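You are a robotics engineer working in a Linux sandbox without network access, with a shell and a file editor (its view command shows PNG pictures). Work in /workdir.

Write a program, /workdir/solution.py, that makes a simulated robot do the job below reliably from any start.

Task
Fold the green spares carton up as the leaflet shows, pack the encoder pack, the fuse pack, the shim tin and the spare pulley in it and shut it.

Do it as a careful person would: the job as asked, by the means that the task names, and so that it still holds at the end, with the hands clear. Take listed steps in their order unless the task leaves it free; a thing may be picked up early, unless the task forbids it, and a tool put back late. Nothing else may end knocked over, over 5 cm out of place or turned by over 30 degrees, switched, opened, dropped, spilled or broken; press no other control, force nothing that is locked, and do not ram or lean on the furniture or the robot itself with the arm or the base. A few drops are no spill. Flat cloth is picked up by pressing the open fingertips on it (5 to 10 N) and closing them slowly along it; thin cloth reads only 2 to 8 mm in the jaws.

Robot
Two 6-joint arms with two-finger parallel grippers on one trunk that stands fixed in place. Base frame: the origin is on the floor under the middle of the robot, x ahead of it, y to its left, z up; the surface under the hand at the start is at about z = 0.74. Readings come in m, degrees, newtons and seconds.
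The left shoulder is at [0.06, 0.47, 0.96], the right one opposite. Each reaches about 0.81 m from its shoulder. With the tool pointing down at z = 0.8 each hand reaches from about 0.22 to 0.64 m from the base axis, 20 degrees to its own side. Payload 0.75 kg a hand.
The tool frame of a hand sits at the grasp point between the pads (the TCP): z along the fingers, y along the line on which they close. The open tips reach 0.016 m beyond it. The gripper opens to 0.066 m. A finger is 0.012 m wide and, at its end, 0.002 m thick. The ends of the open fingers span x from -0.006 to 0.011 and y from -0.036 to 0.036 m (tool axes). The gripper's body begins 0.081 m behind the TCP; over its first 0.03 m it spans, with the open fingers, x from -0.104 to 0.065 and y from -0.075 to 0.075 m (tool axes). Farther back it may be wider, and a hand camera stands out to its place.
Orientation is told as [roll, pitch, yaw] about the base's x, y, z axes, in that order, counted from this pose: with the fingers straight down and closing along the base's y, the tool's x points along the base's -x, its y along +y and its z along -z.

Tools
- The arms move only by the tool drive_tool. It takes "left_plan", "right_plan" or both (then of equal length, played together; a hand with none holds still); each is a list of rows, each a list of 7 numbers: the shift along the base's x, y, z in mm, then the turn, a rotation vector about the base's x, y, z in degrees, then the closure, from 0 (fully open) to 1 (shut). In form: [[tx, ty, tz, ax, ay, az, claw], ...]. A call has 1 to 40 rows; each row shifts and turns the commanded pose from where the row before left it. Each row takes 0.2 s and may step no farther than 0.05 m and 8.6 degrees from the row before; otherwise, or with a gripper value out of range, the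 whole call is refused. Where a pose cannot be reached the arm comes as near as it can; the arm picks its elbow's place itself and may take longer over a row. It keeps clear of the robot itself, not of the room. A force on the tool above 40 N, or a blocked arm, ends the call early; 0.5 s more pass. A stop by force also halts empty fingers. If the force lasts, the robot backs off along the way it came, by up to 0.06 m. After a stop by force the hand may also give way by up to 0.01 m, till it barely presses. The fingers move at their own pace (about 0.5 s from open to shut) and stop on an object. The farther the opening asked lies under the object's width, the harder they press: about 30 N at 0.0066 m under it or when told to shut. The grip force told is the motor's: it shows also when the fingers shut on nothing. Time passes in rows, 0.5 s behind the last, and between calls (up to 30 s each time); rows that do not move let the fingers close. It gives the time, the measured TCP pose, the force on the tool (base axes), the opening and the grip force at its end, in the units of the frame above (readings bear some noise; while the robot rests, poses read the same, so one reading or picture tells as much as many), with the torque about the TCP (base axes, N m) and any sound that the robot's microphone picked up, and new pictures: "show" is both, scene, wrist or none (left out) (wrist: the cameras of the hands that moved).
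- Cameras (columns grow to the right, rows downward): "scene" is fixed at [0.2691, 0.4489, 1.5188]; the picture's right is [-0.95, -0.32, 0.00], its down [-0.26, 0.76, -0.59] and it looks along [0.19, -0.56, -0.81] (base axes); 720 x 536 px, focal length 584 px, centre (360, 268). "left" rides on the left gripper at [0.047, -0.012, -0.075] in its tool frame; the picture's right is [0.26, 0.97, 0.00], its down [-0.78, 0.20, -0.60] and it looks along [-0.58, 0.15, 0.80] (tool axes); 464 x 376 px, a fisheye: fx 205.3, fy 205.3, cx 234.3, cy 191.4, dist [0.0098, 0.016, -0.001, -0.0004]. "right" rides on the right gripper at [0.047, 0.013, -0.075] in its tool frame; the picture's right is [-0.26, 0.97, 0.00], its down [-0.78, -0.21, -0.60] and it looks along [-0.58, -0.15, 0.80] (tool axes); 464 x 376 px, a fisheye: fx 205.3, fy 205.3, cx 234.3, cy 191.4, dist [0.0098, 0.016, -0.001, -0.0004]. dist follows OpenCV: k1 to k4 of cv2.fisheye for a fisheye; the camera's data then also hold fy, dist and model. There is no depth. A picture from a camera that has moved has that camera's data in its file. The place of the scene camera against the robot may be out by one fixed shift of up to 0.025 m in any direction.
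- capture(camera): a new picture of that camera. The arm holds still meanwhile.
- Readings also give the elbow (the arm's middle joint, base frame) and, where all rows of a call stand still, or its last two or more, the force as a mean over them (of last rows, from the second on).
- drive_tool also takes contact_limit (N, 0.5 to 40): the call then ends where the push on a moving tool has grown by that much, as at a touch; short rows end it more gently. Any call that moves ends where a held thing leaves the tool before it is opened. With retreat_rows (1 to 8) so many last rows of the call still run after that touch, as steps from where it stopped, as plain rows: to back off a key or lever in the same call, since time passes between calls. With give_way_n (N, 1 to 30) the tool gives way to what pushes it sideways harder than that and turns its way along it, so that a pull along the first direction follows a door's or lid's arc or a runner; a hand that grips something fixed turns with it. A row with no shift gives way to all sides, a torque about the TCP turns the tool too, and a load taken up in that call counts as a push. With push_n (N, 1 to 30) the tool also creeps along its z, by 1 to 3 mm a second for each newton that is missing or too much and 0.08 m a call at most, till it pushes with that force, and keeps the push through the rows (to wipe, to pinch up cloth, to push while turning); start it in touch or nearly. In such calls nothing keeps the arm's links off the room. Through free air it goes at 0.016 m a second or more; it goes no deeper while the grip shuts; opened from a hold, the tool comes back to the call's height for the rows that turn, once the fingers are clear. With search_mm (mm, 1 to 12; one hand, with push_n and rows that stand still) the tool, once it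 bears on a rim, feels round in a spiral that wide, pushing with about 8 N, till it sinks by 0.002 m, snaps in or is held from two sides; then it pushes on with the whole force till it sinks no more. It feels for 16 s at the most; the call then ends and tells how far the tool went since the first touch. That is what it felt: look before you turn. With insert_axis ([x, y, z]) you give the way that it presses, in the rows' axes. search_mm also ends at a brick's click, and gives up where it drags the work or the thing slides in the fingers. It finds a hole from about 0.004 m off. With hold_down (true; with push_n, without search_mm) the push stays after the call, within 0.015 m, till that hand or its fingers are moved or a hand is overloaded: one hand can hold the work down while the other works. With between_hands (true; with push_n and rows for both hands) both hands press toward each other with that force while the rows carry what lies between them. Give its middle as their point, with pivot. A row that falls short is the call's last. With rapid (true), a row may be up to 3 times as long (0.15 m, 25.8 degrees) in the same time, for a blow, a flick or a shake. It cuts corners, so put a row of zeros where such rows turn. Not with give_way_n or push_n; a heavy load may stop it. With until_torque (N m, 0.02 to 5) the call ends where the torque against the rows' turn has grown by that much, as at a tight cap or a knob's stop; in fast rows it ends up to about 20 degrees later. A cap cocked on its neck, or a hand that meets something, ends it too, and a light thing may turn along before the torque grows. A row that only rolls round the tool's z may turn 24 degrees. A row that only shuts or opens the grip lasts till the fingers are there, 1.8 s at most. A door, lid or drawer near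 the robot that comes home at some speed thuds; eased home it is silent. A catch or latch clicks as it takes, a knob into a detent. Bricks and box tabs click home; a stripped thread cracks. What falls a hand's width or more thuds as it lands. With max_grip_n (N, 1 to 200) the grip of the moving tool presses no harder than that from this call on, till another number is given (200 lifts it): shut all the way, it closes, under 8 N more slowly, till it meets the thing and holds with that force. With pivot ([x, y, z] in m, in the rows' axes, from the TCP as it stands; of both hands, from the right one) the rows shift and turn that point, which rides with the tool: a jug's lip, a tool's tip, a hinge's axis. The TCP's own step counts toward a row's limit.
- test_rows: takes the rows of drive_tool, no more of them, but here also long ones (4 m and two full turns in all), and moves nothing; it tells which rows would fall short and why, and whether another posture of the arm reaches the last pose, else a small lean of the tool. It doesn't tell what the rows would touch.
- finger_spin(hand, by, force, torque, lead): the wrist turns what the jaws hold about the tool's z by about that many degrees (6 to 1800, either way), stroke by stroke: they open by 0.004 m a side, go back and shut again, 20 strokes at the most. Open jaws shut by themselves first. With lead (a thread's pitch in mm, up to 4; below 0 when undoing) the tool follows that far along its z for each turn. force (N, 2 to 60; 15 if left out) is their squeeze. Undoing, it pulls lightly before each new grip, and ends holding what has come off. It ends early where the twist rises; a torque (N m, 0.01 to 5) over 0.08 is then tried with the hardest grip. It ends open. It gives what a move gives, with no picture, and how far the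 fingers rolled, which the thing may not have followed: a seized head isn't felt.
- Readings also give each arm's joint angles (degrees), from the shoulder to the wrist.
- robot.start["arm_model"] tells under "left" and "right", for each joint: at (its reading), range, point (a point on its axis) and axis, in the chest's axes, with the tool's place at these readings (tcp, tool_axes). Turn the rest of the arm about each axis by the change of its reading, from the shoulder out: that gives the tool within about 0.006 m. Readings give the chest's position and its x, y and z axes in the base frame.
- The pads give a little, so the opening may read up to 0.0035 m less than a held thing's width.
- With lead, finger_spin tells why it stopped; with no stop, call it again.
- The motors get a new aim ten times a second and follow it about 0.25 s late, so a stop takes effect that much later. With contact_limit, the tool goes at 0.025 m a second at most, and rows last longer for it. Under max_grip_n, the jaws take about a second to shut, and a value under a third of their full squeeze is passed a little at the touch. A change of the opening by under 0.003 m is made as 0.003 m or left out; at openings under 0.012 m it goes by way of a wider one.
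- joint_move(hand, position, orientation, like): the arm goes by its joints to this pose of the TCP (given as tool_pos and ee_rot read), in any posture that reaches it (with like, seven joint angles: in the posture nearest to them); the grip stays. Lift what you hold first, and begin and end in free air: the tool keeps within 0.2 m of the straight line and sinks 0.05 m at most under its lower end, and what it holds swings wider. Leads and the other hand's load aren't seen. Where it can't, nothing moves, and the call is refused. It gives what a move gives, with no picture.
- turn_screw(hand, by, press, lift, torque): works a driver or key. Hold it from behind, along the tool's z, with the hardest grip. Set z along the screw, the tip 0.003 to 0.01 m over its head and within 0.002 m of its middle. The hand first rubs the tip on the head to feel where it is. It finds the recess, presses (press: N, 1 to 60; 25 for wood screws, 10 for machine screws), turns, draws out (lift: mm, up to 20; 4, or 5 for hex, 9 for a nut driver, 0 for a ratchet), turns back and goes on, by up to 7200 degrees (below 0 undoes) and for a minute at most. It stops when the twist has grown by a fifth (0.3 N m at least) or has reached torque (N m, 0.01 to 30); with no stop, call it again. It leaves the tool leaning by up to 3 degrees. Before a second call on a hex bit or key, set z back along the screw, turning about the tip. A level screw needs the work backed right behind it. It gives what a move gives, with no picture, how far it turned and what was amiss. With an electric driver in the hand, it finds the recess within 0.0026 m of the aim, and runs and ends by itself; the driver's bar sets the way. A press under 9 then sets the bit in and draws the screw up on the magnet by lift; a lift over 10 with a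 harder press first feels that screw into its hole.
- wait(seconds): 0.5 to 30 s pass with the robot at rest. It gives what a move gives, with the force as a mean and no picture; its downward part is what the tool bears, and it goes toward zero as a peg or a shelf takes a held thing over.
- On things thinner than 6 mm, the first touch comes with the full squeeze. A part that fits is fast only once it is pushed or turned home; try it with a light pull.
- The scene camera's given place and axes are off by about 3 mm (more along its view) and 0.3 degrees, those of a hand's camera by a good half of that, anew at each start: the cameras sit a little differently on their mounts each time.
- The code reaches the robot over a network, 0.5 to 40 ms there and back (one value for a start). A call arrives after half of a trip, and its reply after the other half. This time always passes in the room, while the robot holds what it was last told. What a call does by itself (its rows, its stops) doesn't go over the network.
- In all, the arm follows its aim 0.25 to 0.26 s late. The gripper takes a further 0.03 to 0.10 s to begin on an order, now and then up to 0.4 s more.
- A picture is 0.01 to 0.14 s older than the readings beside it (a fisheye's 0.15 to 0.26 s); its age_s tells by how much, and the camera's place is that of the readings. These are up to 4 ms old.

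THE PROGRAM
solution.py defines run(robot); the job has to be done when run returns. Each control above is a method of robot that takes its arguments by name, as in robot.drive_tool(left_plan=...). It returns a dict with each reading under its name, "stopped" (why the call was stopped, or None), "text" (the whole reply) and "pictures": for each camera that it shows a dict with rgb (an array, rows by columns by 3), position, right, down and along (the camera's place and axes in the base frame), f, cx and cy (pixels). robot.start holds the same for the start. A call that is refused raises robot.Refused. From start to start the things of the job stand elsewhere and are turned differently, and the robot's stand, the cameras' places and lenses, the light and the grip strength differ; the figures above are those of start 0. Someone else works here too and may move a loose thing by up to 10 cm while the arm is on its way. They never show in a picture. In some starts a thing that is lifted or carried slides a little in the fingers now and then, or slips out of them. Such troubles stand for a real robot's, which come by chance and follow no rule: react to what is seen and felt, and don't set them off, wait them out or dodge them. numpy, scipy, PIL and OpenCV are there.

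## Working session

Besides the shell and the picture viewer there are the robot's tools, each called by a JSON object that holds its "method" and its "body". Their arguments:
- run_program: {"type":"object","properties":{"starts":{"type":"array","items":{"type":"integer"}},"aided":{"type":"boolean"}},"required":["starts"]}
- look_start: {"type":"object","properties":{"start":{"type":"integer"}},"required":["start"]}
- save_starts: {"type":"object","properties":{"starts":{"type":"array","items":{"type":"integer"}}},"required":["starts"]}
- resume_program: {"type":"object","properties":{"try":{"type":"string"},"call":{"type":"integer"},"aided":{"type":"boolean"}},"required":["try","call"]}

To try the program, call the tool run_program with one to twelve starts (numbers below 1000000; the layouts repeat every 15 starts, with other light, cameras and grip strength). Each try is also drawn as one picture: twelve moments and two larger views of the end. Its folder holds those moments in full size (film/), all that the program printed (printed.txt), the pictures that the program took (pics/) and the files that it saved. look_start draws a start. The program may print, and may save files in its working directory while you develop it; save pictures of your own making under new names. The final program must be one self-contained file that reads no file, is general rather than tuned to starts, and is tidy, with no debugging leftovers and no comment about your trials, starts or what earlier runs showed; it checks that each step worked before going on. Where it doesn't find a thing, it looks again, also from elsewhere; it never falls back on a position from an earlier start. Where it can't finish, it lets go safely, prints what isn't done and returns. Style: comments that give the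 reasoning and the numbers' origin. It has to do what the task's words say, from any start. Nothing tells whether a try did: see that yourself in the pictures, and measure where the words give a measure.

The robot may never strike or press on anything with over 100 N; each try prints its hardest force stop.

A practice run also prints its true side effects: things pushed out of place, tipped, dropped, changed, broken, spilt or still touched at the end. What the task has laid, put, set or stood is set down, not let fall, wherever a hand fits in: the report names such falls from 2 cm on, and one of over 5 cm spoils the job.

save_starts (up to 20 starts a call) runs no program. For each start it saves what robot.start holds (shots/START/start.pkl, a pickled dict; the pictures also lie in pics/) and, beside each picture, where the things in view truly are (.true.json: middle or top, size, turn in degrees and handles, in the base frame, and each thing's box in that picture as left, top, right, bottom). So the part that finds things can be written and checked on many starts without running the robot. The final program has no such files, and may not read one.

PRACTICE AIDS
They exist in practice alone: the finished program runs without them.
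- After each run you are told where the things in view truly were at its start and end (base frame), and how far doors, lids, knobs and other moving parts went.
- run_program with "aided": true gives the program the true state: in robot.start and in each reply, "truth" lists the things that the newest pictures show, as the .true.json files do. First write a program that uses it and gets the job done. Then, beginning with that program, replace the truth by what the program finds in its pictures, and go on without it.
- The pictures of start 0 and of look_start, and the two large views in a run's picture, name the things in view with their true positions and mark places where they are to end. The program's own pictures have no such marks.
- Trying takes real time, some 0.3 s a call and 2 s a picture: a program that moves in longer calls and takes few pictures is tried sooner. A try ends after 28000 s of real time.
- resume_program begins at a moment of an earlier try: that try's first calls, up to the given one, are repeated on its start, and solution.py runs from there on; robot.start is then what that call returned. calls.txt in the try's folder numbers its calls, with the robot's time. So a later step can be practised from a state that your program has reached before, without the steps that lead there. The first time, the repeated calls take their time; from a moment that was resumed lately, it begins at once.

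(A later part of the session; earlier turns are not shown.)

```bash
cd /workdir; cat src/e_table.py
```

```text
# ---------------------------------------------------------------- laying the table out

# Places for the left fingertips to look down from (x, y, lean away from the robot). From the
# first the two cameras see all but what the fingers hide; the others look behind them.
LOOKOUTS = [(350, 190, 0), (470, 110, 10), (330, 290, 0), (480, 250, 15), (280, 110, 0)]
LOOKOUT_HEIGHT = 240  # over the tallest thing on the table, the 210 mm roller


def survey(bot, wanted=(), unsure=()):
    """Looks down with both hands till the carton and the wanted items have been seen."""
    missing, carton = set(wanted), None
    for x, y, lean in LOOKOUTS:
        bot.use(1)
        for arm in bot.arms:
            arm.tip = BETWEEN
        bot.glide(*([To((*arm.at[:2], max(arm.at[2], LOOKOUT_HEIGHT - 60))),
                     To((x, y * arm.side, LOOKOUT_HEIGHT), ry(-lean), OPEN)] for arm in bot.arms))
        views = [bot.view(arm) for arm in bot.arms]
        for arm, view in zip(bot.arms, views):
            if not arm.mount.any():
                arm.mount = mount_error(view, arm.pose[1], arm.opening)
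                view.mount = arm.pose[1] @ arm.mount
        guess = (carton or bot.carton or Carton((400, 0, 0))).copy()
        if carton is None:
            search(guess, views, (120, 120, 42) if bot.carton and (x, y, lean) == LOOKOUTS[0] else (144, 204, 90))
        for arm, view in zip(bot.arms, views):
            found = locate(carton or guess, view, (3, 3, 1) if carton else (30, 30, 10), unsure)
            if found is None:
                view.fix = view.guess
            else:
                carton = bot.carton = found
                arm.fix = view.fix
            missing -= set(bot.table.take_in(view, arm.side))
        if carton and not missing:
            return
    raise Trouble('not found: ' + ', '.join(sorted(missing) + ['the carton'] * (carton is None)))


# Where the carton is folded (x, y, yaw), and the room that it and the hands need there: toward the
# robot, away from it, to the right and to the left. Both arms reach all of its front there.
TO_FOLD = (395, 0, 0), 145, 215, 185, 185


# Outermost points of a hand's body in tool axes: the rail's ends and both cameras.
BODY = np.array([(x, y, -78) for x in (-15, 25) for y in (-75, 75)]
                + [(x, y, z) for x, z in ((66, -72), (66, -105), (-105, -90), (-105, -140)) for y in (-28, 28)])


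def within_reach(arm, at, R):
    """Whether a hand can stand there, 25 mm short of its full reach, with its body over the
    trays and clear of the robot's platform (x < 172, up to 90 mm over the table)."""
    p, tool = arm.as_read(V(*at), R)
    q = inverse(arm.shoulder, p, tool, V(-50 * arm.side, 20, 80, 0, 80, 0))
    body = p + BODY @ tool.T - TABLE * UP
    return (in_range(q) and 40 < q[2] < 165 and q[1] < 62 and 15 < q[4] and abs(q[5]) < 160
            and body[:, 2].min() > 35 and np.all((body[:, 0] > 185) | (body[:, 2] > 102)))


Grasp = namedtuple('Grasp', 'arm name yaw lean width')
GRASP_HEIGHT = 5  # of the fingertips over an item's foot
CARRIED = GRASP_HEIGHT + 40  # over the trays' rims
ITEM_GRIP = 8     # N: many times an item's weight, and light on the card packs
PACKING_LEAN = -12  # keeps the hand's cameras off the open lid


def choose_grasp(bot, name, to_pack):
    """The most upright grasp that has room for the fingers, across the narrow side if it can be.
    To go in the carton it has to be across that side and at the packing lean, or it is None."""
    pose, (length, width, _) = bot.table.items[name], ITEMS[name]
    room, options = room_round(bot.table.taken(but=name)), []
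    for arm in bot.arms:
        for by in range(0, 360, 90 if length > width else 15):
            yaw, span = wrap(pose[2] + by), length if by % 180 else width
            fingers = pose[:2] + np.outer((1, -1), rz(yaw)[:2, 1]) * (span / 2 + 15)
            tight = max(0, 20 - room[cell(fingers)].min())
            cost = abs(yaw + 20 * arm.side) / 60 + 4 * (span > width) + tight + 6 * (arm.side * pose[1] < 0)
            leans = [PACKING_LEAN] * (span == width and tight < 10) if to_pack else range(-36, 37, 12)
            options += [(cost + abs(lean) / 8, Grasp(arm, name, yaw, lean, span)) for lean in leans if abs(yaw) < 150]
    for _, grasp in sorted(options, key=lambda option: option[0]):
        if all(within_reach(grasp.arm, (*pose[:2], z), rz(grasp.yaw) @ ry(grasp.lean)) for z in (GRASP_HEIGHT, 80)):
            return grasp
    if not to_pack:
        raise Trouble(f'the {name} is out of reach')
    return None


def over(xy, z, yaw, lean, width=None):
    """Fingers that lean reach a little past the item's middle, so that their pads lie on it."""
    return To(V(*xy[:2], z) - rz(yaw)[:, 0] * 7 * sind(lean), rz(yaw) @ ry(lean), width)


def transfer(bot, arm, to, height=110):
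    """Brings an empty hand to a place by way of a height that clears the open carton's walls."""
    there = V(*to.at)
    bot.glide(**bot.way(arm, [To((*arm.at[:2], max(arm.at[2], height))),
                              To((*there[:2], max(there[2], height)), to.R, to.width), to]))


def pick_up(bot, name, to_pack=False):
    """Takes an item in the fingers, looking at it from close by first. Returns the grasp."""
    bot.use(1)
    for _ in range(4):
        pose, grasp = bot.table.items[name], choose_grasp(bot, name, to_pack) or choose_grasp(bot, name, False)
        arm, _, yaw, lean, width = grasp
        arm.tip = BETWEEN
        transfer(bot, arm, over(pose, 60, yaw, lean, OPEN))
        view = bot.view(arm)
        seen = find_item(view, colours(view), name, pose, 140)
        if seen is None:
            survey(bot, [name])
            continue
        turned = wrap(seen[2] - pose[2], 180) if 'pack' in name else 0
        bot.table.items[name] = seen
        if norm(seen[:2] - pose[:2]) < 22 and abs(turned) < 15:
            break
    else:
        raise Trouble(f'the {name} is not where it was seen')
    arm.fix, yaw = view.fix, yaw + turned
    bot.glide(**bot.way(arm, [over(seen, 27, yaw, lean, min(OPEN, width + 22))]), within=2)
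    bot.move(**bot.way(arm, [over(seen, GRASP_HEIGHT, yaw, lean)]), step=8, rest=1)
    if arm.at[2] > GRASP_HEIGHT + 7:
        raise Trouble(f'the fingers do not get down beside the {name}')
    bot.move(**bot.way(arm, [To(width=0)]), rest=4, max_grip_n=ITEM_GRIP)
    arm.load = grasp._replace(yaw=yaw)
    check_held(arm.load)
    return arm.load


def is_held(grasp):
    return grasp.width - 6 < grasp.arm.opening < grasp.width + 4  # the pads give by up to 3.5 mm


def check_held(grasp):
    if not is_held(grasp):
        raise Trouble(f'the {grasp.name} is not in the fingers')


def set_down(bot, grasp, xy, yaw, floor, gap):
    """Lowers the held item on to a surface and lets go by `gap` only when it stands there."""
    arm = grasp.arm
    bot.glide(**bot.way(arm, [over(xy, floor + GRASP_HEIGHT + 24, yaw, grasp.lean)]), within=2, step=15)
    check_held(grasp)
    down = over(xy, floor + GRASP_HEIGHT - 1, yaw, grasp.lean)
    down.force = -2 * UP
    bot.move(**bot.way(arm, [down]), step=6, rest=2)
    if arm.at[2] > down.at[2] + 10:
        raise Trouble(f'the {grasp.name} does not get down')
    bot.move(**bot.way(arm, [To(width=min(OPEN, arm.opening + gap))]), rest=2, max_grip_n=200)
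    arm.load = None
    bot.move(**bot.way(arm, [To(arm.at + 25 * arm.as_true(*arm.goal)[1][:, 2])]), step=10)


def kept_clear(bot):
    """The lane that the hands work in and all that the blank sweeps on its way there."""
    taken = (abs(MAP[..., 1] - bot.place[1]) < 200).astype('u1')
    for share in np.linspace(0, 1, 8):
        pose = bot.carton.pose + share * (bot.place - bot.carton.pose)
        for panel in PANELS.values():
            paint(taken, pose[:2] + np.array(panel.outline) @ rz(pose[2])[:2, :2].T)
    return taken


def in_the_way(bot, name):
    return room_round(kept_clear(bot))[cell(bot.table.items[name])] < 35


def lay_aside(bot, grasp):
    """Puts the held item on the nearest free spot from which it can be packed, square to the robot."""
    arm, name, pose = grasp.arm, grasp.name, bot.table.items[grasp.name]
    lane, room = room_round(kept_clear(bot)), room_round(bot.table.taken(but=name) | (1 - bot.table.seen))
    x, y = MAP[::6, ::6, 0], MAP[::6, ::6, 1]
    cost = norm(MAP[::6, ::6] - pose[:2]) + 20 * np.maximum(0, 65 - room[::6, ::6])
    cost[(lane[::6, ::6] < 48) | (x < bot.table.edge() + 50) | (y * arm.side < 0) | (abs(y) > 360)] = np.inf
    square_on = 0 if grasp.width == ITEMS[name][1] else 90
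    yaw = grasp.yaw - wrap(grasp.yaw - square_on, 180) if 'pack' in name else grasp.yaw
    spots = MAP[::6, ::6].reshape(-1, 2)[np.argsort(cost, None)[:np.isfinite(cost).sum()]]
    spot, yaw = next(((s, w) for s in spots for w in (yaw, grasp.yaw)
                      if within_reach(arm, (*s, GRASP_HEIGHT), rz(w) @ ry(grasp.lean))
                      and all(within_reach(arm, (*s, z), ry(PACKING_LEAN)) for z in (GRASP_HEIGHT, 80))),
                     (pose[:2], grasp.yaw))
    bot.glide(**bot.way(arm, [over(pose, CARRIED, grasp.yaw, grasp.lean), over(spot, CARRIED, yaw, grasp.lean)]), step=22)
    set_down(bot, grasp, spot, yaw, 0, 18)
    bot.table.items[name] = V(*spot, pose[2] + yaw - grasp.yaw)
    if in_the_way(bot, name):
        raise Trouble(f'there is no free spot for the {name}')


def make_room(bot):
    """Lays aside the items that lie where the carton is to be folded. Someone may move one
    meanwhile, so it ends with a look that finds none there."""
    for _ in range(4):
        survey(bot, ITEMS)
        if bot.place is None:
            bot.place = bot.table.station(*TO_FOLD)
        names = [name for name in ITEMS if in_the_way(bot, name)]
        if not names:
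            return
        for name in names:
            lay_aside(bot, pick_up(bot, name))
    raise Trouble('the items do not stay aside')


# ---------------------------------------------------------------- holding the carton

SLANT = rx(-45)             # near hand: the lower finger can slide under a flap
PRESS = rx(30) @ rz(-90)    # far hand: both fingertips down, the body out of the way


def press_down(bot, at, force, width=None, R=None):
    """Sets the far fingertips on card that lies on the table, wherever they meet it."""
    arm = bot.far
    bot.glide(far=[To(V(*at) + 9 * UP, R, width)], within=2.5)
    bot.move(far=[To(at, force=-6 * UP)], step=5, rest=1)
    for _ in range(3):
        here = arm.at
        arm.settle()
        bot.move(far=[To(force=-force * UP)], rest=1)
        if here[2] - arm.at[2] < 2:
            break
    if abs(arm.at[2] - at[2]) > 9:
        raise Trouble('the holding fingers do not rest on the card')
    bot.holder = Holder(arm, force, force / 2)


def hold(bot, u, v, force=14, look=True, yaw=0, width=OPEN):
    """The far hand presses the carton on the table. While the carton lies tilted on a finger
    it cannot be measured, and the hand's last fix for this attitude is used."""
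    arm = bot.far
    arm.tip = BETWEEN
    way = [To((u, v - 10, 90), rz(yaw) @ PRESS, OPEN), To((u, v, 35 if width == OPEN else 55))]
    if look:
        bot.approach(arm, way)
        arm.hold_fix = arm.fix
    else:
        arm.fix = arm.hold_fix
        bot.glide(far=way)
    bot.move(far=[To(width=width)])
    press_down(bot, (u, v, CARD), force)


def let_go(bot, height=90):
    """The holder takes its force off before it rises, so that it doesn't drag the carton."""
    if bot.holder:
        bot.holder, here = None, bot.far.at
        bot.far.settle()
        bot.move(far=[To(here)] + [To(width=30), To(), To()] * (bot.far.width == 0) + [To(here + 9 * UP)], step=3)
        bot.glide(far=[To(V(*here[:2], height) - V(0, 10, 0))])


def park(bot, arm):
    """The way up and out to an arm's own side of the place, clear of the open lid."""
    f, arm.tip = arm.frame, BETWEEN
    there = f.axes.T @ (V(bot.place[0], bot.place[1] + arm.side * 200, TABLE + 150) - f.origin)
    return [To((*arm.at[:2], max(arm.at[2], 110))), To(there, f.axes.T @ rx(-30 * arm.side) @ f.mirror, OPEN)]


def work_from(bot, side):
    """Makes the hand on that side the near one, with both hands out of each other's way."""
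    let_go(bot)
    bot.use(side, on_carton=True)
    bot.glide(park(bot, bot.near), park(bot, bot.far))


def slide(bot, pose):
    """Slides the flat blank to a pose; fingertips grip the card better than the table does. It
    takes both hands, for it pivots under one."""
    for side in (1, -1):
        bot.use(side, on_carton=True)
        hold(bot, 0, -85, 9, yaw=10 - side * bot.carton.pose[2] / 2)  # the wrist is near the end of its roll
    arms, old, new = (bot.near, bot.far), bot.near.frame, Frame(pose, bot.side)
    R = old.axes.T @ new.axes
    ends = [To(old.axes.T @ (new.origin - old.origin) + R @ arm.at, R @ arm.as_true(*arm.goal)[1]) for arm in arms]
    for arm, end in zip(arms, ends):
        end.force = 3 * (end.at - arm.at) / max(norm(end.at - arm.at), 10) - 9 * UP
    for _ in range(3):
        bot.move(*([end] for end in ends), step=10, swing=3, rest=1)
        short = [(end.at - arm.at) * [1, 1, 0] for arm, end in zip(arms, ends)]
        if norm(short).max() < 4:
            break
        for arm, end, gap in zip(arms, ends, short):
            end.force[:2] = np.clip(end.force + 0.7 * arm.spring() @ gap, -8, 8)[:2]
    bot.carton.pose, bot.holder = pose.copy(), None
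    bot.use(bot.side, on_carton=True)
    bot.move(*([To(arm.at), To(arm.at + 12 * UP)] for arm in arms), step=4)
    bot.glide(*([To(arm.at + 60 * UP)] for arm in arms))
    bot.look(bot.far)


def lay_out(bot):
    for _ in range(4):
        if norm(bot.carton.pose[:2] - bot.place[:2]) < 12 and abs(bot.carton.pose[2]) < 3:
            return
        work_from(bot, 1)
        slide(bot, bot.place)
    raise Trouble('the blank does not slide into place')
```

```bash
cd /workdir; cat src/f_front.py
```

```text
# ---------------------------------------------------------------- folding: sides and front

# Card springs back: a crease keeps some 0.6 of the angle it was held at, and takes about ten
# seconds to get there. So each is folded past its right angle, as far as it goes, and held.
DWELL = 9


def check_fold(bot, name, expected, least):
    bot.carton.angles[name] = expected
    bot.look(bot.near, unsure={name: (0, expected + 20)})
    if bot.carton.angles[name] < least:
        raise Trouble(f'the {name} stands at {bot.carton.angles[name]:.0f} degrees only')


# A finger's edges, from the middle of its tip's inner edge, for a hand that points down.
FINGER = np.array([(x, y, z) for z in np.arange(0, 70, 2.) for x in (-5 - 0.206 * z, 0, 5 + 0.305 * z)
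                   for y in (0.07 * z, 2 + min(0.412 * z, 30))])


def touch(name, angles, u, v, R, fingers=(1,)):
    """Where a fingertip is when the finger (1 the near one, -1 the other) just touches a panel's
    outer face, the tip being over the point (u, v) of the flat blank; and the way to push."""
    Q, t = placed(angles)[name]
    points = np.vstack([FINGER * [1, side, 1] for side in fingers]) @ R.T @ Q + [u, v, 0]
    flat = [i for i in family(name) if NAMES[i] == name or NAMES[i] not in angles]
    on = np.isin(panel_at(points[:, :2]), flat)
    return Q @ V(u, v, -points[on, 2].max()) + t, Q[:, 2]


def round_u(angle, radius, hinge=91.5):
    """A point on the left side's swing, the way out from its hinge and the way on."""
    out = V(0, cosd(angle), sind(angle))
    return V(0, hinge, CARD / 2) + radius * out, out, np.cross((1, 0, 0), out)


def prise_up(bot):
    """No finger gets under flat card, and friction on a flap's edge is too weak to crease it.
    So the far flap is pinned and the whole blank lifted by its near edge: the long lever creases
    the far flap, and the near finger ends under the near one."""
    arm = bot.near
    hold(bot, 0, -104)
    arm.tip = LOWER
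    bot.approach(arm, [To((0, 150, 80), SLANT, OPEN), To((0, 146, 22))])
    slant_fix = arm.fix
    bot.approach(arm, [To((0, 146, 22), rx(-5))], moved=False)  # upright, the tip keeps the edge
    edge = V(0, 135.3, 0)
    bot.glide([To(edge + (0, 8, 7))], within=2)
    bot.move([To(edge + (0, 8, -1), force=-UP), To(edge + (0, 3, -1), force=-UP)], step=4)
    away = arm.frame.axes.T @ (arm.pose[0] - arm.shoulder) * [1, 1, 0]
    away *= 1.2 / norm(away)  # pushing along the arm, where it is stiff

    def poke(angle):
        at, out, on = round_u(angle, 226.8, -91.5)
        return To(at, force=away - 8 * out + on)

    def lift(angle):
        at, _, on = round_u(angle, 214, -91.5)
        return To(at, force=on)

    bot.move([To(edge, force=away + (0, -8, -3))], step=4, rest=1)
    bot.move([poke(a) for a in (0, 0.5, 1, 2, 3, 5, 8, 12, 16, 20, 24, 28)], step=8)
    bot.wait(4)
    bot.move([poke(a) for a in (24, 20, 16, 12)] + [To(poke(12).at), To(round_u(12, 245, -91.5)[0])], step=12)
    arm.fix = slant_fix
    bot.glide([To((0, 155, 25), SLANT), To((0, 146, 12))], step=15)
    bot.move([To((0, 141, 2)), To((0, 123, 2))] + [lift(a) for a in (10, 20, 30, 36, 42)], step=12)
    bot.wait(5)
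    bot.move([lift(a) for a in (30, 20, 10)] + [To((0, 123, 2))], step=15)
    let_go(bot, 50)
    bot.carton.angles[f'{bot.far.name} side'] = 16
    hold(bot, 0, -15, look=False)


def fold_side(bot):
    arm, name = bot.near, bot.mine('side')
    if bot.carton.angles[name] < 10:
        prise_up(bot)
    else:
        hold(bot, 0, -15)
        arm.tip = LOWER
        bot.approach(arm, [To((0, 150, 80), SLANT, OPEN), To((0, 146, 22))], unsure={name: (0, 105)})
        bot.glide([To((0, 142, 7))], within=2)
        bot.move([To((0, 139, 2)), To((0, 125, 3))], step=6)

    def push(angle, force=0):
        at, _, on = round_u(angle, 33)
        return To(at, force=force * on)

    bot.move([push(a, 4) for a in np.linspace(15, 110, 7)], step=10, rest=2)
    bot.carton.angles[name] = 110
    bot.look(arm, unsure={name: (80, 130)})
    bot.servo([push(125, 4), push(137, 5), push(145, 7), push(152, 8)], again=1)
    bot.wait(DWELL + 2)
    bot.move([push(a) for a in range(140, 60, -15)] + [To((0, 120, 30))], step=10)
    bot.glide([To((0, 140, 70))])
    ears = [bot.mine('front ear'), bot.mine('back ear')]
    bot.carton.angles.update({name: 95, ears[0]: -42, ears[1]: -42})  # the base has bent the ears out
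    bot.look(arm, unsure={name: (0, 105), ears[0]: (-55, 5), ears[1]: (-55, 5)})
    if bot.carton.angles[name] < 85:
        raise Trouble(f'the {name} has not stayed up')
    # A side that leans in would dig its ear into the base: the inner finger draws it out a little.
    bot.glide([To((0, 130, 60), rx(-12))])
    bot.move([To((0, 130, 16)), To((0, 168, 16), force=(0, 1, 0)), To((0, 150, 16)), To((0, 150, 60))], step=10)
    bot.carton.angles[name] -= 12


def sweep_ear(bot, name, push, top):
    """`push` gives the hand's place for an angle of the ear, a force and a standoff."""
    def start(up):
        return push(bot.carton.angles[name], back=14, up=up)

    known = bot.carton.angles[name]
    way = [To(start(up).at, start(up).R, max(start(up).width, 40)) for up in (75, 46)]  # shut, it sees little
    bot.approach(bot.near, way, unsure={name: (known - 12, known + 12)})
    bot.glide([start(40)], within=2.5)
    bot.move([start(0)], step=12)
    bot.move([push(a, 1.5) for a in np.arange(bot.carton.angles[name], top - 10, 15)], step=10, swing=8)
    bot.servo([push(top, 1.5)], again=1)
    bot.wait(DWELL)
    bot.move([push(a) for a in np.arange(top - 15, 80, -15)] + [push(75, back=7)], step=12, swing=8)
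    bot.glide([push(75, back=7, up=58)], step=20)


def fold_front_ear(bot):
    """The ear is taken in the fork of the fingers and pushed low down, by a finger that leans
    back and rolls with it. Pushed at its top, it would bend the side with it."""
    hold(bot, 24, -44)
    bot.near.tip = BETWEEN

    def push(angle, force=0, back=0, up=0):
        along, width = V(-cosd(angle), -sind(angle), 0), np.interp(angle, (10, 45), (48, 28))
        R = turn(along * np.clip(angle / 7, 0, 16)) @ rz(min(0.75 * angle, 92))
        angles = {'left side': bot.carton.angles[bot.mine('side')], 'left front ear': angle}
        at, on = touch('left front ear', angles, -99, 103, R)
        return To(at - back * on + up * UP - R[:, 1] * width / 2, R, width, force * on)

    sweep_ear(bot, bot.mine('front ear'), push, 133)
    check_fold(bot, bot.mine('front ear'), 80, 68)


def raise_front_wall(bot):
    """The far hand lifts the carton by its side, for the near finger to get under the front."""
    near, far, R = bot.near, bot.far, rx(-48)
    aside = rz(-18) @ R  # keeps the camera off the robot's platform
    near.tip, far.tip = LOWER, BETWEEN
    side = bot.carton.angles[f'{far.name} side']

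    def pinch(lift, radius=24, width=0):
        tilt = ry(lift / 4.2)  # the carton rocks on its lid's end
        at = V(200, 0, 0) + tilt @ V(-235, -91.5 - radius * cosd(side), 1.5 + radius * sind(side))
        return To(at, tilt @ rx(90 - side + min(lift / 3, 6)), width)

    under = V(-140, 72, 4)
    bot.approach(far, [pinch(0, 95, 33), pinch(0, 62, 33)])
    bot.approach(near, [To(under + (0, 30, 90), aside, OPEN), To(under + (0, 28, 22))], moved=False)
    bot.glide([To(under + (0, 26, 8))], [pinch(0, 52, 33)], within=2)
    bot.move(far=[pinch(0, width=33), pinch(0)], step=15, rest=3, max_grip_n=20)
    bot.move(far=[pinch(28)], step=10, rest=1)
    bot.move([To(under + (0, 25, 2)), To(under)], step=10)
    bot.move(far=[pinch(2), pinch(2, width=33)], step=12, rest=2, max_grip_n=200)
    bot.move(far=[pinch(0, 80, 33)], step=15)
    hold(bot, 60, -25, 15, look=False)
    bot.look(near, unsure={'front wall': (0, bot.carton.angles['front wall'] + 24)})

    def push(angle, force=3.5):
        out, on = V(-cosd(angle), 0, sind(angle)), V(sind(angle), 0, cosd(angle))
        return To(V(-61.5 - 12, 72, 1.5 - 12) + 72 * out - 1.5 * on, rz(min(0, (angle - 60) * 0.4)) @ R, force=force * on)

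    bot.move([push(a) for a in (20, 30, 45, 60)], step=10)
    bot.servo([push(a) for a in (75, 86, 88)])  # past 90 it would shut the sides out
    bot.wait(DWELL)
    bot.move([push(a, 0) for a in (80, 65, 50, 42)], step=12)
    bot.glide([To(push(42).at + (0, 40, 25))], step=20)
    check_fold(bot, 'front wall', 52, 40)


def square_sides(bot):
    """A crease rests anywhere in a band of 13 degrees, and the work on ears and front leaves
    the sides at its outer end. The inner wall cannot be rolled over them then. So both hands
    nudge them upright, which also keeps the carton in its place."""
    flip = V(1, -1, 1)

    def both(*way):
        return way, [To(to.at * flip, to.R * np.outer(flip, flip), OPEN, to.force * flip) for to in way]

    def push(angle, force=0, back=0, up=0):
        at, _, on = round_u(angle, 33)
        return To(at - (back + CARD / 2) * on + up * UP, SLANT, OPEN, force * on)

    bot.near.tip, bot.far.tip = LOWER, LOWER * flip
    for arm, way in zip((bot.near, bot.far), both(push(75, back=25, up=60), push(75, back=25, up=10))):
        bot.approach(arm, way, moved=arm is bot.near)
    bot.glide(*both(push(75, back=6)), within=2.5)
    bot.move(*both(push(75), push(88, 1.5), push(98, 3)), step=4, rest=4)
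    bot.move(*both(push(88), push(75, back=8)), step=5)
    bot.glide(*both(push(75, back=20, up=50)))


def roll_inner_wall(bot):
    """One finger rolls the inner wall over; the other comes down outside the front wall."""
    arm, v, R = bot.near, 56, rz(90)
    bot.carton.angles.update({'left side': 89, 'right side': 89})
    hold(bot, 60, -25, 15)
    start = bot.carton.angles['front wall']
    arm.tip = BETWEEN

    def roll(angle, force, drag=0, back=0):
        """`angle` is the sum of the three creases."""
        angles = {'front wall': min(angle, 90), 'wall top': np.clip(angle - 90, 0, 92), 'inner wall': max(angle - 182, 0)}
        at, on = touch('inner wall', angles, -141 - max(0, 90 - angle) / 5, v, R, (-1,))
        width = 24 if angle < 85 else 56  # narrow near the robot's platform
        return To(at - back * on - (width / 2, 0, 0), R, width, force * on + drag * np.cross((0, -1, 0), on))

    def sink(z, width, force):
        return To((-63 + width / 2, v, z), R, width, (2, 0, -force))

    first = roll(start, 0, back=7)
    bot.approach(arm, [To(first.at + (0, 20, 55), R, first.width), To(first.at + (0, 0, 30))])
    bot.glide([first], within=2)
    bot.move([roll(a, 2.5 * (a - start) / (90 - start)) for a in np.linspace(start, 80, 4)], step=12)
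    extra = bot.servo([roll(88, 3), roll(100, 5), roll(120, 6), roll(140, 6), roll(160, 6), roll(178, 7, 1), roll(195, 8, 2), roll(208, 8, 3)])
    extra = bot.servo([sink(*a) for a in ((28, 44, 6), (20, 38, 6), (14, 38, 6), (9, 38, 4), (6, 36, 3))],
                      extra, (0, 0, 1))
    # Shut at the foot of the wall, the jaws bring the tabs over their slots.
    bot.move([To((arm.at[0] - 14, v, 5), R, 0, extra)], rest=4, max_grip_n=200)
    bot.carton.pose[:2] += arm.frame.axes[:2, 0] * (arm.at[0] + 63 - arm.opening / 2)
    bot.use(bot.side, on_carton=True)


def press_tabs_home(bot):
    """With the wall still pinched, the far hand presses on its top; the tabs click into their
    slots as the pinch opens."""
    near, far = bot.near, bot.far
    let_go(bot)
    bot.carton.angles.update({'left side': 90, 'right side': 90, 'left front ear': 90, 'right front ear': 90,
                              'front wall': 90, 'wall top': 75, 'inner wall': 105})
    bot.approach(far, [To((-56, -60, 80), rx(20), OPEN)])
    bot.glide(far=[To((-56, -60, 55), width=0)], within=2)
    heard = bot.move(far=[To((-56, -60, 46), force=-f * UP) for f in (4, 4, 12, 20, 26)], step=4, rest=2)
    heard += bot.move([To(width=20)], rest=3)
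    here = far.at
    bot.move(far=[To(here), To(here + 10 * UP)], step=5)
    bot.glide([To(near.at + 70 * UP)], [To((-56, -90, 100), width=OPEN)], step=20)
    bot.carton.angles.update({'wall top': 90, 'inner wall': 90})
    if 'click' not in heard:
        raise Trouble('the tabs have not clicked')
    bot.look(near)


def lock_front(bot):
    square_sides(bot)
    roll_inner_wall(bot)
    press_tabs_home(bot)
```

```bash
cd /workdir; cat src/g_back.py src/h_shut.py src/i_run.py
```

```text
# ---------------------------------------------------------------- folding: back and lid

# The lid is too far off to be worked on from the back. So the carton is drawn in for its wings,
# and turned across, its lid to the left arm, for all that hinges the other way. These are its
# poses and the room needed there, as in TO_FOLD. A slanted finger clears a tray 80 mm from its tip.
FOR_WING = {1: ((345, 0, 0), 80, 190, 130, 205), -1: ((345, 0, 0), 80, 190, 205, 130)}
ACROSS = (385, -110, 90), 105, 105, 80, 320
TO_PACK = (345, 0, 0), 80, 100, 130, 130
TO_SHUT = (385, -25, 90), 105, 105, 120, 200
HANGING = rz(-90)  # the hands as they hang, seen from the carton that stands across
FLAPS = dict.fromkeys(('left wing', 'right wing', 'tuck'), 90)
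AT_WING = rz(20) @ SLANT  # turned in, the hand stays clear of the trays


def fold_back_ear(bot):
    """It has to stay nearly square, or the rising back wall jams under it."""
    R = rx(-15)
    hold(bot, -2, -35, width=24)
    bot.near.tip = BETWEEN

    def push(angle, force=0, back=0, up=0):
        at, on = touch('left back ear', {'left side': 90, 'left back ear': angle}, 94, 116, R, (1, -1))
        return To(at - back * on + up * UP, R, 0, force * on)

    sweep_ear(bot, bot.mine('back ear'), push, 159)
    check_fold(bot, bot.mine('back ear'), 92, 86)


def grip_front(bot, v=0, lean=12):
    """The far hand pinches the locked front wall, above anything that lies in the carton."""
    arm, R = bot.far, rx(lean) @ HANGING
    arm.tip = BETWEEN
    tip = V(-58, v, 28 if bot.table.packed or v else 18)
    bot.approach(arm, [To(tip + R[:, 2] * 85, R, 36), To(tip + R[:, 2] * 50)])
    bot.glide(far=[To(tip + R[:, 2] * (54 - tip[2]) / R[2, 2])], within=2)
    bot.move(far=[To(tip), To(width=0)], step=12, rest=4, max_grip_n=200)
    if not 4 < arm.opening < 14:
        raise Trouble('the front wall is not in the fingers')
    bot.holder = Holder(arm, 4, 12)


def carry(bot, where):
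    """Drags the carton to a pose by its front wall, and keeps hold of it."""
    arm, pose = bot.far, bot.table.station(*where)
    grip_front(bot)
    old, new = arm.frame, Frame(pose, bot.side)
    Q, here, R = old.axes.T @ new.axes, arm.at, arm.as_true(*arm.goal)[1]
    there = old.axes.T @ (new.origin - old.origin) + Q @ here
    bot.carton.pose = pose
    bot.move(far=[To(here + 4 * UP), To(there + 4 * UP, Q @ R), To(there, force=-4 * UP)], step=12, swing=4, rest=2)
    pose[:2] += (old.axes @ (arm.at - there))[:2]
    bot.holder = Holder(arm, 4, 12)
    bot.use(bot.side, on_carton=True)


def bring(bot, where):
    """Carries the carton to a pose unless it is seen to stand there."""
    for _ in range(3):
        off = bot.carton.pose - bot.table.station(*where)
        if norm(off[:2]) < 15 and abs(off[2]) < 7:
            return
        carry(bot, where)
        let_go(bot)
        bot.look(bot.far)
        bot.glide(far=park(bot, bot.far))
    raise Trouble('the carton does not go where it is carried')


def lift_lid(bot, push, top):
    """Bends the back wall's crease, which has the longer lever, and lets it down again."""
    start = bot.carton.angles['back wall']
    bot.move([push(a, 1) for a in np.arange(start + 5, top - 5, 8)], step=12)
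    bot.servo([push(top, 1)], again=1)
    bot.wait(DWELL)
    bot.move([push(a, 0) for a in np.linspace(top - 6, top / 2, 8)], step=12)


def float_lid(bot):
    """Leaves the lid off the table, so that a finger gets under its flaps."""
    near, far, under = bot.near, bot.far, V(175, 108, 3)
    carry(bot, FOR_WING[bot.side])
    near.tip, R = LOWER, far.as_true(*far.goal)[1]
    bot.move(far=[To(width=20)], rest=1)  # in the fingers it stands askew
    bot.approach(near, [To(under + (-12, 45, 85), AT_WING, OPEN), To(under + (-10, 40, 20))])
    here = far.at
    bot.glide([To(under + (-10, 32, 6))], within=2)
    bot.move(far=[To(here, width=0), To(), To(), To(here + 20 * UP, ry(-5) @ R)], step=10, rest=1)
    bot.move([To(under + (-8, 24, 1)), To(under)], step=10)
    bot.move(far=[To(here, R, force=-6 * UP)], step=10, rest=1)
    bot.holder = Holder(far, 6, 12)

    def push(angle, force):
        at, on = touch('left wing', {'back wall': angle}, *under[:2], AT_WING)
        return To(V(*at[:2], max(at[2], 3)), force=3 * force * on)

    lift_lid(bot, push, 54)
    bot.move([push(14, 0), To(under), To(under + (-10, 35, 6))], step=12)
    let_go(bot)
    bot.glide([To(under + (-10, 40, 20))])
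    check_fold(bot, 'back wall', 12, 6)
    bot.glide(far=park(bot, far))


def lower_lid(bot, spot, R, slope):
    """The far hand takes the floating lid down along its arc to a known slope."""
    arm, width = bot.far, 50
    arm.tip, lead = BETWEEN, abs(R[0, 1]) * width / 2  # the finger that meets the lid first

    def on_lid(angle, up=0):
        Q, t = placed({'back wall': angle})['lid']
        return To(Q @ V(spot[0] + lead, spot[1], CARD) + t + (-lead, 0, up), R, width)

    start = max(slope, bot.carton.angles['back wall'])
    bot.approach(arm, [on_lid(start, 80), on_lid(start, 25)], moved=False)
    bot.move(far=[on_lid(a) for a in np.linspace(start, slope, 3)], step=10)


# A flap of the lid: where the near finger lies under it (u, v), that hand's attitude and opening,
# the force that bends it there and how far; and where, how and how hard the far hand pins the lid.
Flap = namedtuple('Flap', 'name spot R width force top pin pin_R pin_force')
WING_FOLD = Flap('left wing', (162, 111), AT_WING, OPEN, 7, 162, (140, -15), PRESS, 14)
TUCK_FOLD = Flap('tuck', (244, 0), HANGING @ rx(-42), 40, 9, 112, (170, 0), HANGING @ PRESS, 20)


def fold_flap(bot, flap):
    """The near finger goes under a flap while the lid floats, and folds it once the lid is pinned."""
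    out, axis = flap.R[:, 2] * [1, 1, 0] / norm(flap.R[:2, 2]), V(*PANELS[flap.name].axis, 0)
    bot.near.tip = BETWEEN + (0, flap.width / 2, 0)

    def outside(by, z):
        return To(V(*flap.spot, z) + by * out, flap.R, flap.width)

    def push(angle, share=1):
        at, on = touch(flap.name, {flap.name: angle}, *flap.spot, flap.R)
        return To(V(*at[:2], max(at[2], 2)), force=share * flap.force * on)

    bot.approach(bot.near, [outside(52, 85), outside(48, 22)])
    lower_lid(bot, flap.pin, flap.pin_R, np.degrees(17 / (flap.spot[0] - 61.5)))  # 17 mm under the flap
    bot.glide([outside(26, 9)], within=2)
    bot.move([outside(16, 4), outside(0, 2)], step=8)
    press_down(bot, (*flap.pin, CARD), flap.pin_force)
    bot.move([push(a) for a in (15, 30, 45, 60)], step=10)
    angles, extra = [60, *range(75, flap.top - 5, 18), flap.top, flap.top], np.zeros(3)
    for before, angle in zip(angles, angles[1:]):  # unturned, the extra force would pull the tip off the edge
        extra = bot.servo([push(angle)], turn(axis * (angle - before)) @ extra)
    bot.wait(DWELL)
    bot.move([push(a, 0) for a in np.linspace(flap.top - 12, flap.top / 2, 6)], step=10)
    bot.glide([To(push(flap.top / 2).at + 110 * flap.R[:, 2] * [0.4, 0.4, 1])], step=20)
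    bot.holder, here = None, bot.far.at
    bot.move(far=[To(here), To(here + (-1, 0, 15)), To(here + (-6, 0, 45))], step=6)
    bot.glide(far=park(bot, bot.far))


def fold_wing(bot):
    """It is left leaning in by some 6 degrees, and will go inside the wall by itself."""
    if bot.carton.angles['back wall'] < 6:
        float_lid(bot)
    bring(bot, FOR_WING[bot.side])
    fold_flap(bot, WING_FOLD)
    bot.glide([To((135, 75, 90), rz(10) @ rx(-18))])
    check_fold(bot, bot.mine('wing'), 97, 90)


def fold_tuck(bot):
    """It is left some 20 degrees short of square: its spring against the front wall is what
    keeps the lid shut."""
    bring(bot, ACROSS)
    fold_flap(bot, TUCK_FOLD)
    bot.glide([To((255, 0, 90), HANGING @ rx(-15), OPEN)])
    check_fold(bot, 'tuck', 68, 55)


def raise_back_wall(bot):
    arm, R = bot.near, HANGING @ SLANT
    grip_front(bot)
    arm.tip = LOWER

    def push(angle, force):
        at, on = touch('lid', dict(FLAPS, **{'back wall': angle}), 203, 0, R)
        return To(V(*at[:2], max(at[2], 3)), R, OPEN, 2.5 * force * on)

    def beside(up):
        return To(push(bot.carton.angles['back wall'] - 7, 0).at + (38, 0, up), R, OPEN)

    bot.approach(arm, [beside(85), beside(25)], unsure={'back wall': (0, 60)})
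    bot.move([beside(3), push(bot.carton.angles['back wall'] - 7, 0)], step=10)
    lift_lid(bot, push, 97)
    bot.glide([To(arm.at + (55, 0, 48))], step=20)  # along the fingers, or the upper one catches the tuck
    check_fold(bot, 'back wall', 48, 35)

# ---------------------------------------------------------------- packing and shutting

# Each spare's place (u, v) in the order of packing. They leave room for the fingers, and for
# the tuck and the wings, which come down outside ROOM (least u, most u, most |v|).
SPOTS = {'encoder pack': (-10, 46), 'fuse pack': (25, -47), 'shim tin': (33, 3), 'spare pulley': (-18, -9)}
ROOM = -45, 58, 80
OVER_WALLS = GRASP_HEIGHT + 58


def in_carton(bot, pose):
    """A pose on the table as seen from the carton."""
    return V(*(pose[:2] - bot.carton.pose[:2]) @ rz(bot.carton.pose[2])[:2, :2], pose[2] - bot.carton.pose[2])


def fits(name, pose, margin=0):
    rim = footprint(pose, ITEMS[name], margin)
    return rim[:, 0].min() > ROOM[0] and rim[:, 0].max() < ROOM[1] and abs(rim[:, 1]).max() < ROOM[2]


def free_spot(bot, name):
    """The item's own spot, or the nearest one that the items already packed leave free."""
    others = [footprint(pose, ITEMS[other]).astype('f4') for other, pose in bot.table.packed.items()]

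    def cost(spot):
        fingers = np.add(spot, np.outer((1, -1), (0, ITEMS[name][1] / 2 + 6)))
        rim = np.r_[footprint(V(*spot, 0), ITEMS[name]), fingers, [spot]]
        gap = min((-cv2.pointPolygonTest(other, tuple(p), True) for other in others for p in rim), default=4)
        return norm(np.subtract(spot, SPOTS[name])) + 30 * max(0, 4 - gap)

    return min((spot for spot in product(range(-22, 37, 2), range(-52, 53, 2)) if fits(name, V(*spot, 0), 3)), key=cost)


def pack(bot, name):
    bring(bot, TO_PACK)
    seen = bot.table.items[name]
    if not fits(name, in_carton(bot, seen)):  # else it has slipped out just over its place
        seen = put_in(bot, name)
    if not fits(name, in_carton(bot, seen), -3):
        raise Trouble(f'the {name} lies in the way of the lid')
    bot.table.packed[name] = in_carton(bot, seen)
    del bot.table.items[name]


def put_in(bot, name):
    """Sets an item in the carton. Returns where it is seen to lie then."""
    grasp = pick_up(bot, name, to_pack=True)
    if grasp.lean != PACKING_LEAN or grasp.width > ITEMS[name][1]:
        lay_aside(bot, grasp)
        grasp = pick_up(bot, name, to_pack=True)
    arm, lean, spot = grasp.arm, grasp.lean, free_spot(bot, name)
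    bot.glide(**bot.way(arm, [over(bot.table.items[name], CARRIED, grasp.yaw, lean)]), step=15)
    bot.use(1, on_carton=True)
    beside = (0, 165 * arm.side)
    bot.glide(**bot.way(arm, [over(beside, CARRIED, 0, lean), over(beside, OVER_WALLS, 0, lean)]), step=22)
    check_held(grasp)
    bot.approach(arm, [over(spot, OVER_WALLS, 0, lean)])
    set_down(bot, grasp, spot, 0, CARD, 6)
    bot.glide(**bot.way(arm, [over(spot, 70, 0, lean), over((-15, 0), 80, 0, lean, OPEN)]))
    view = bot.look(arm)
    seen = find_item(view, colours(view), name, bot.carton.pose, 100, CARD)
    if seen is None:
        raise Trouble(f'the {name} is not to be seen in the carton')
    return seen


def behind_lid(angle, u, force=0, back_wall=90):
    """The shut fingers on the lid's back, at u of the blank; `angle` is the sum of its two creases."""
    R, back_wall = HANGING @ rx(-38), min(angle, back_wall)
    at, on = touch('lid', dict(FLAPS, **{'back wall': back_wall, 'lid': angle - back_wall}), u, 0, R, (1, -1))
    return To(at, R, 0, force * on)


def get_behind_lid(bot):
    """Returns the lid's slope."""
    def slope():
        return bot.carton.angles['back wall'] + bot.carton.angles['lid']

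    def behind(back, up, width=0):
        to = behind_lid(slope(), 198, back_wall=bot.carton.angles['back wall'])
        return To(to.at + (back, 0, up), to.R, width)

    bot.near.tip = BETWEEN
    unsure = {name: (max(0, bot.carton.angles[name] - 18), bot.carton.angles[name] + 18) for name in ('back wall', 'lid')}
    bot.approach(bot.near, [behind(55, 60, OPEN), behind(50, 40, OPEN)], unsure=unsure)
    bot.glide([behind(45, 35), behind(18, 3)], step=20)
    return slope()


def crease_lid(bot):
    """Bending the lid's crease would tip the carton over, so its front wall is pinched for the
    first 45 degrees, from aside, out of the flaps' way."""
    bring(bot, TO_SHUT)
    grip_front(bot, 55, -40)
    start = get_behind_lid(bot)
    bot.move([behind_lid(a, 198, 1.5) for a in np.r_[start:88:8, 88]], step=12)
    bot.servo([behind_lid(a, 196, 3) for a in (95, 105, 115, 125, 135)])
    bot.wait(DWELL)
    bot.move([behind_lid(a, 196) for a in range(125, 60, -10)], step=12)
    bot.holder, out = None, bot.far.at + 45 * bot.far.as_true(*bot.far.goal)[1][:, 2]
    bot.move(far=[To(width=20), To(), To(out)], step=10)
    bot.glide([To(bot.near.at + (30, 0, 25))])
    bot.carton.angles.update({'back wall': 54, 'lid': 24})


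def shut_lid(bot):
    """The far hand stands before the carton against the push on the lid, and in between it
    pushes the tuck in behind the front wall."""
    def press(angle, force=0):
        """Near the crease the push cannot tip the carton, and is hard enough to hold it."""
        return behind_lid(angle, np.interp(angle, (80, 110), (190, 152)), force)

    def before(u, z, lean=40):
        """The shut far fingers, clear of the tuck's swing. At a lean of 22 their face is upright."""
        return To((u - 2, 0, z), HANGING @ rx(lean), 0)

    bring(bot, TO_SHUT)
    start = get_behind_lid(bot)
    bot.far.tip = BETWEEN
    bot.approach(bot.far, [To((-100, 0, 120), before(0, 0).R, OPEN), To((-85, 0, 80))], moved=False)
    bot.glide(far=[before(-78, 70), before(-70, 38)], step=20)
    bot.move(far=[before(-63, 38)], step=5)
    bot.holder = Holder(bot.far, 0, 10)
    extra = bot.servo([press(a, np.interp(a, (80, 110, 130), (0.5, 3, 5))) for a in np.r_[min(start, 110):145:8, 149]])
    bot.holder = None
    bot.move(far=[before(-68, 39), before(-68, 51), before(-60, 51, 24)], step=6, rest=1)
    snap(bot, 'far')
    bot.move(far=[To(before(-47, 51).at, force=(3, 0, 0))], step=4, rest=2)
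    snap(bot, 'far')
    extra = bot.servo([press(a, 4) for a in (155, 161, 166)], extra)
    snap(bot, 'far')
    bot.move(far=[before(-70, 53, 32), before(-70, 38), before(-63, 38)], step=6)
    snap(bot, 'far')
    bot.holder = Holder(bot.far, 0, 10)
    bot.servo([press(a, 6) for a in (171, 175, 178)], extra)
    bot.move([press(180, f) for f in (9, 13)], rest=4)
    bot.wait(DWELL)
    bot.holder = None
    bot.move([press(180), To(press(180).at + 25 * UP)], [before(-66, 38), before(-80, 45)], step=4)
    bot.carton.angles.update({'back wall': 88, 'lid': 90, 'tuck': 90})
    bot.glide([To((110, 0, 120), width=OPEN)], [To((-120, 0, 90), width=OPEN)])
    bot.wait(DWELL)
    bot.look(bot.far, unsure={'lid': (30, 92)})
    if bot.carton.angles['back wall'] + bot.carton.angles['lid'] < 173:
        raise Trouble('the lid has not stayed shut')


# ---------------------------------------------------------------- the job

TRIES = 4
SIDES = ['left side', 'right side']

# What each step does, the side of the hand that does it, how, and the creases it may leave anywhere.
Step = namedtuple('Step', 'what side do creases')
STEPS = [
    Step('clear a place', 0, make_room, []),
    Step('slide the blank there', 0, lay_out, []),
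    Step('fold the right side up', -1, fold_side, SIDES),
    Step('fold the left side up', 1, fold_side, SIDES + ['left front ear', 'left back ear']),
    Step('fold the left front ear in', 1, fold_front_ear, ['left side', 'left front ear']),
    Step('fold the right front ear in', -1, fold_front_ear, ['right side', 'right front ear']),
    Step('fold the front wall up', -1, raise_front_wall, ['front wall']),
    Step('roll the inner wall in and lock it', -1, lock_front, ['front wall', 'wall top', 'inner wall']),
    Step('fold the right back ear in', -1, fold_back_ear, ['right back ear']),
    Step('fold the left back ear in', 1, fold_back_ear, ['left back ear']),
    Step('fold the left wing', 1, fold_wing, ['back wall', 'left wing']),
    Step('fold the right wing', -1, fold_wing, ['back wall', 'right wing']),
    Step('fold the tuck', 1, fold_tuck, ['back wall', 'tuck']),
    Step('fold the back wall up', 1, raise_back_wall, ['back wall']),
    *(Step(f'pack the {name}', 1, partial(pack, name=name), []) for name in SPOTS),
    Step('crease the lid', 1, crease_lid, ['back wall', 'lid']),
    Step('shut the lid', 1, shut_lid, ['back wall', 'lid']),
]


def put_back(bot, grasp):
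    """Returns an item that is still in the fingers to where it was taken from."""
    arm, pose = grasp.arm, bot.table.items[grasp.name]
    bot.use(1)
    bot.glide(**bot.way(arm, [To((*arm.at[:2], OVER_WALLS)), over(pose, OVER_WALLS, grasp.yaw, grasp.lean)]), step=15)
    set_down(bot, grasp, pose, grasp.yaw, 0, 18)


def clear_hands(bot):
    """Takes all force off, lets go and draws each hand back along its fingers."""
    bot.holder = None
    for arm in bot.arms:
        arm.settle()
    with suppress(Trouble):
        bot.move([To()], [To()])
    for arm in (bot.near, bot.far):
        if arm.load and is_held(arm.load):
            with suppress(Trouble):
                put_back(bot, arm.load)
        arm.load, width = None, min(OPEN, arm.opening + 14 * (arm.opening > 3))
        with suppress(Trouble):
            bot.move(**bot.way(arm, [To(width=width), To(), To(arm.at + 70 * arm.as_true(*arm.goal)[1][:, 2])]),
                     step=10, max_grip_n=200)


def attempt(bot, step):
    """Does a step. If it goes wrong, the hands draw back, look at everything anew and try again."""
    for tried in range(TRIES):
        try:
            if tried:
                clear_hands(bot)
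                survey(bot, set(ITEMS) - set(bot.table.packed), dict.fromkeys(step.creases, (-45 * ('ear' in step.what), 105)))
            if step.side:
                work_from(bot, step.side)
            step.do(bot)
            return True
        except Trouble as trouble:
            print(f'Trying to {step.what}: {trouble}')
    return False


def run(robot):
    bot = Bot(robot)
    done = len(list(takewhile(partial(attempt, bot), STEPS)))
    if done < len(STEPS):
        clear_hands(bot)
        print('Not done:', '; '.join(step.what for step in STEPS[done:]))
    else:
        print('The carton is folded, packed and shut.')
    with suppress(Trouble):
        if bot.place is not None:
            work_from(bot, 1)
```

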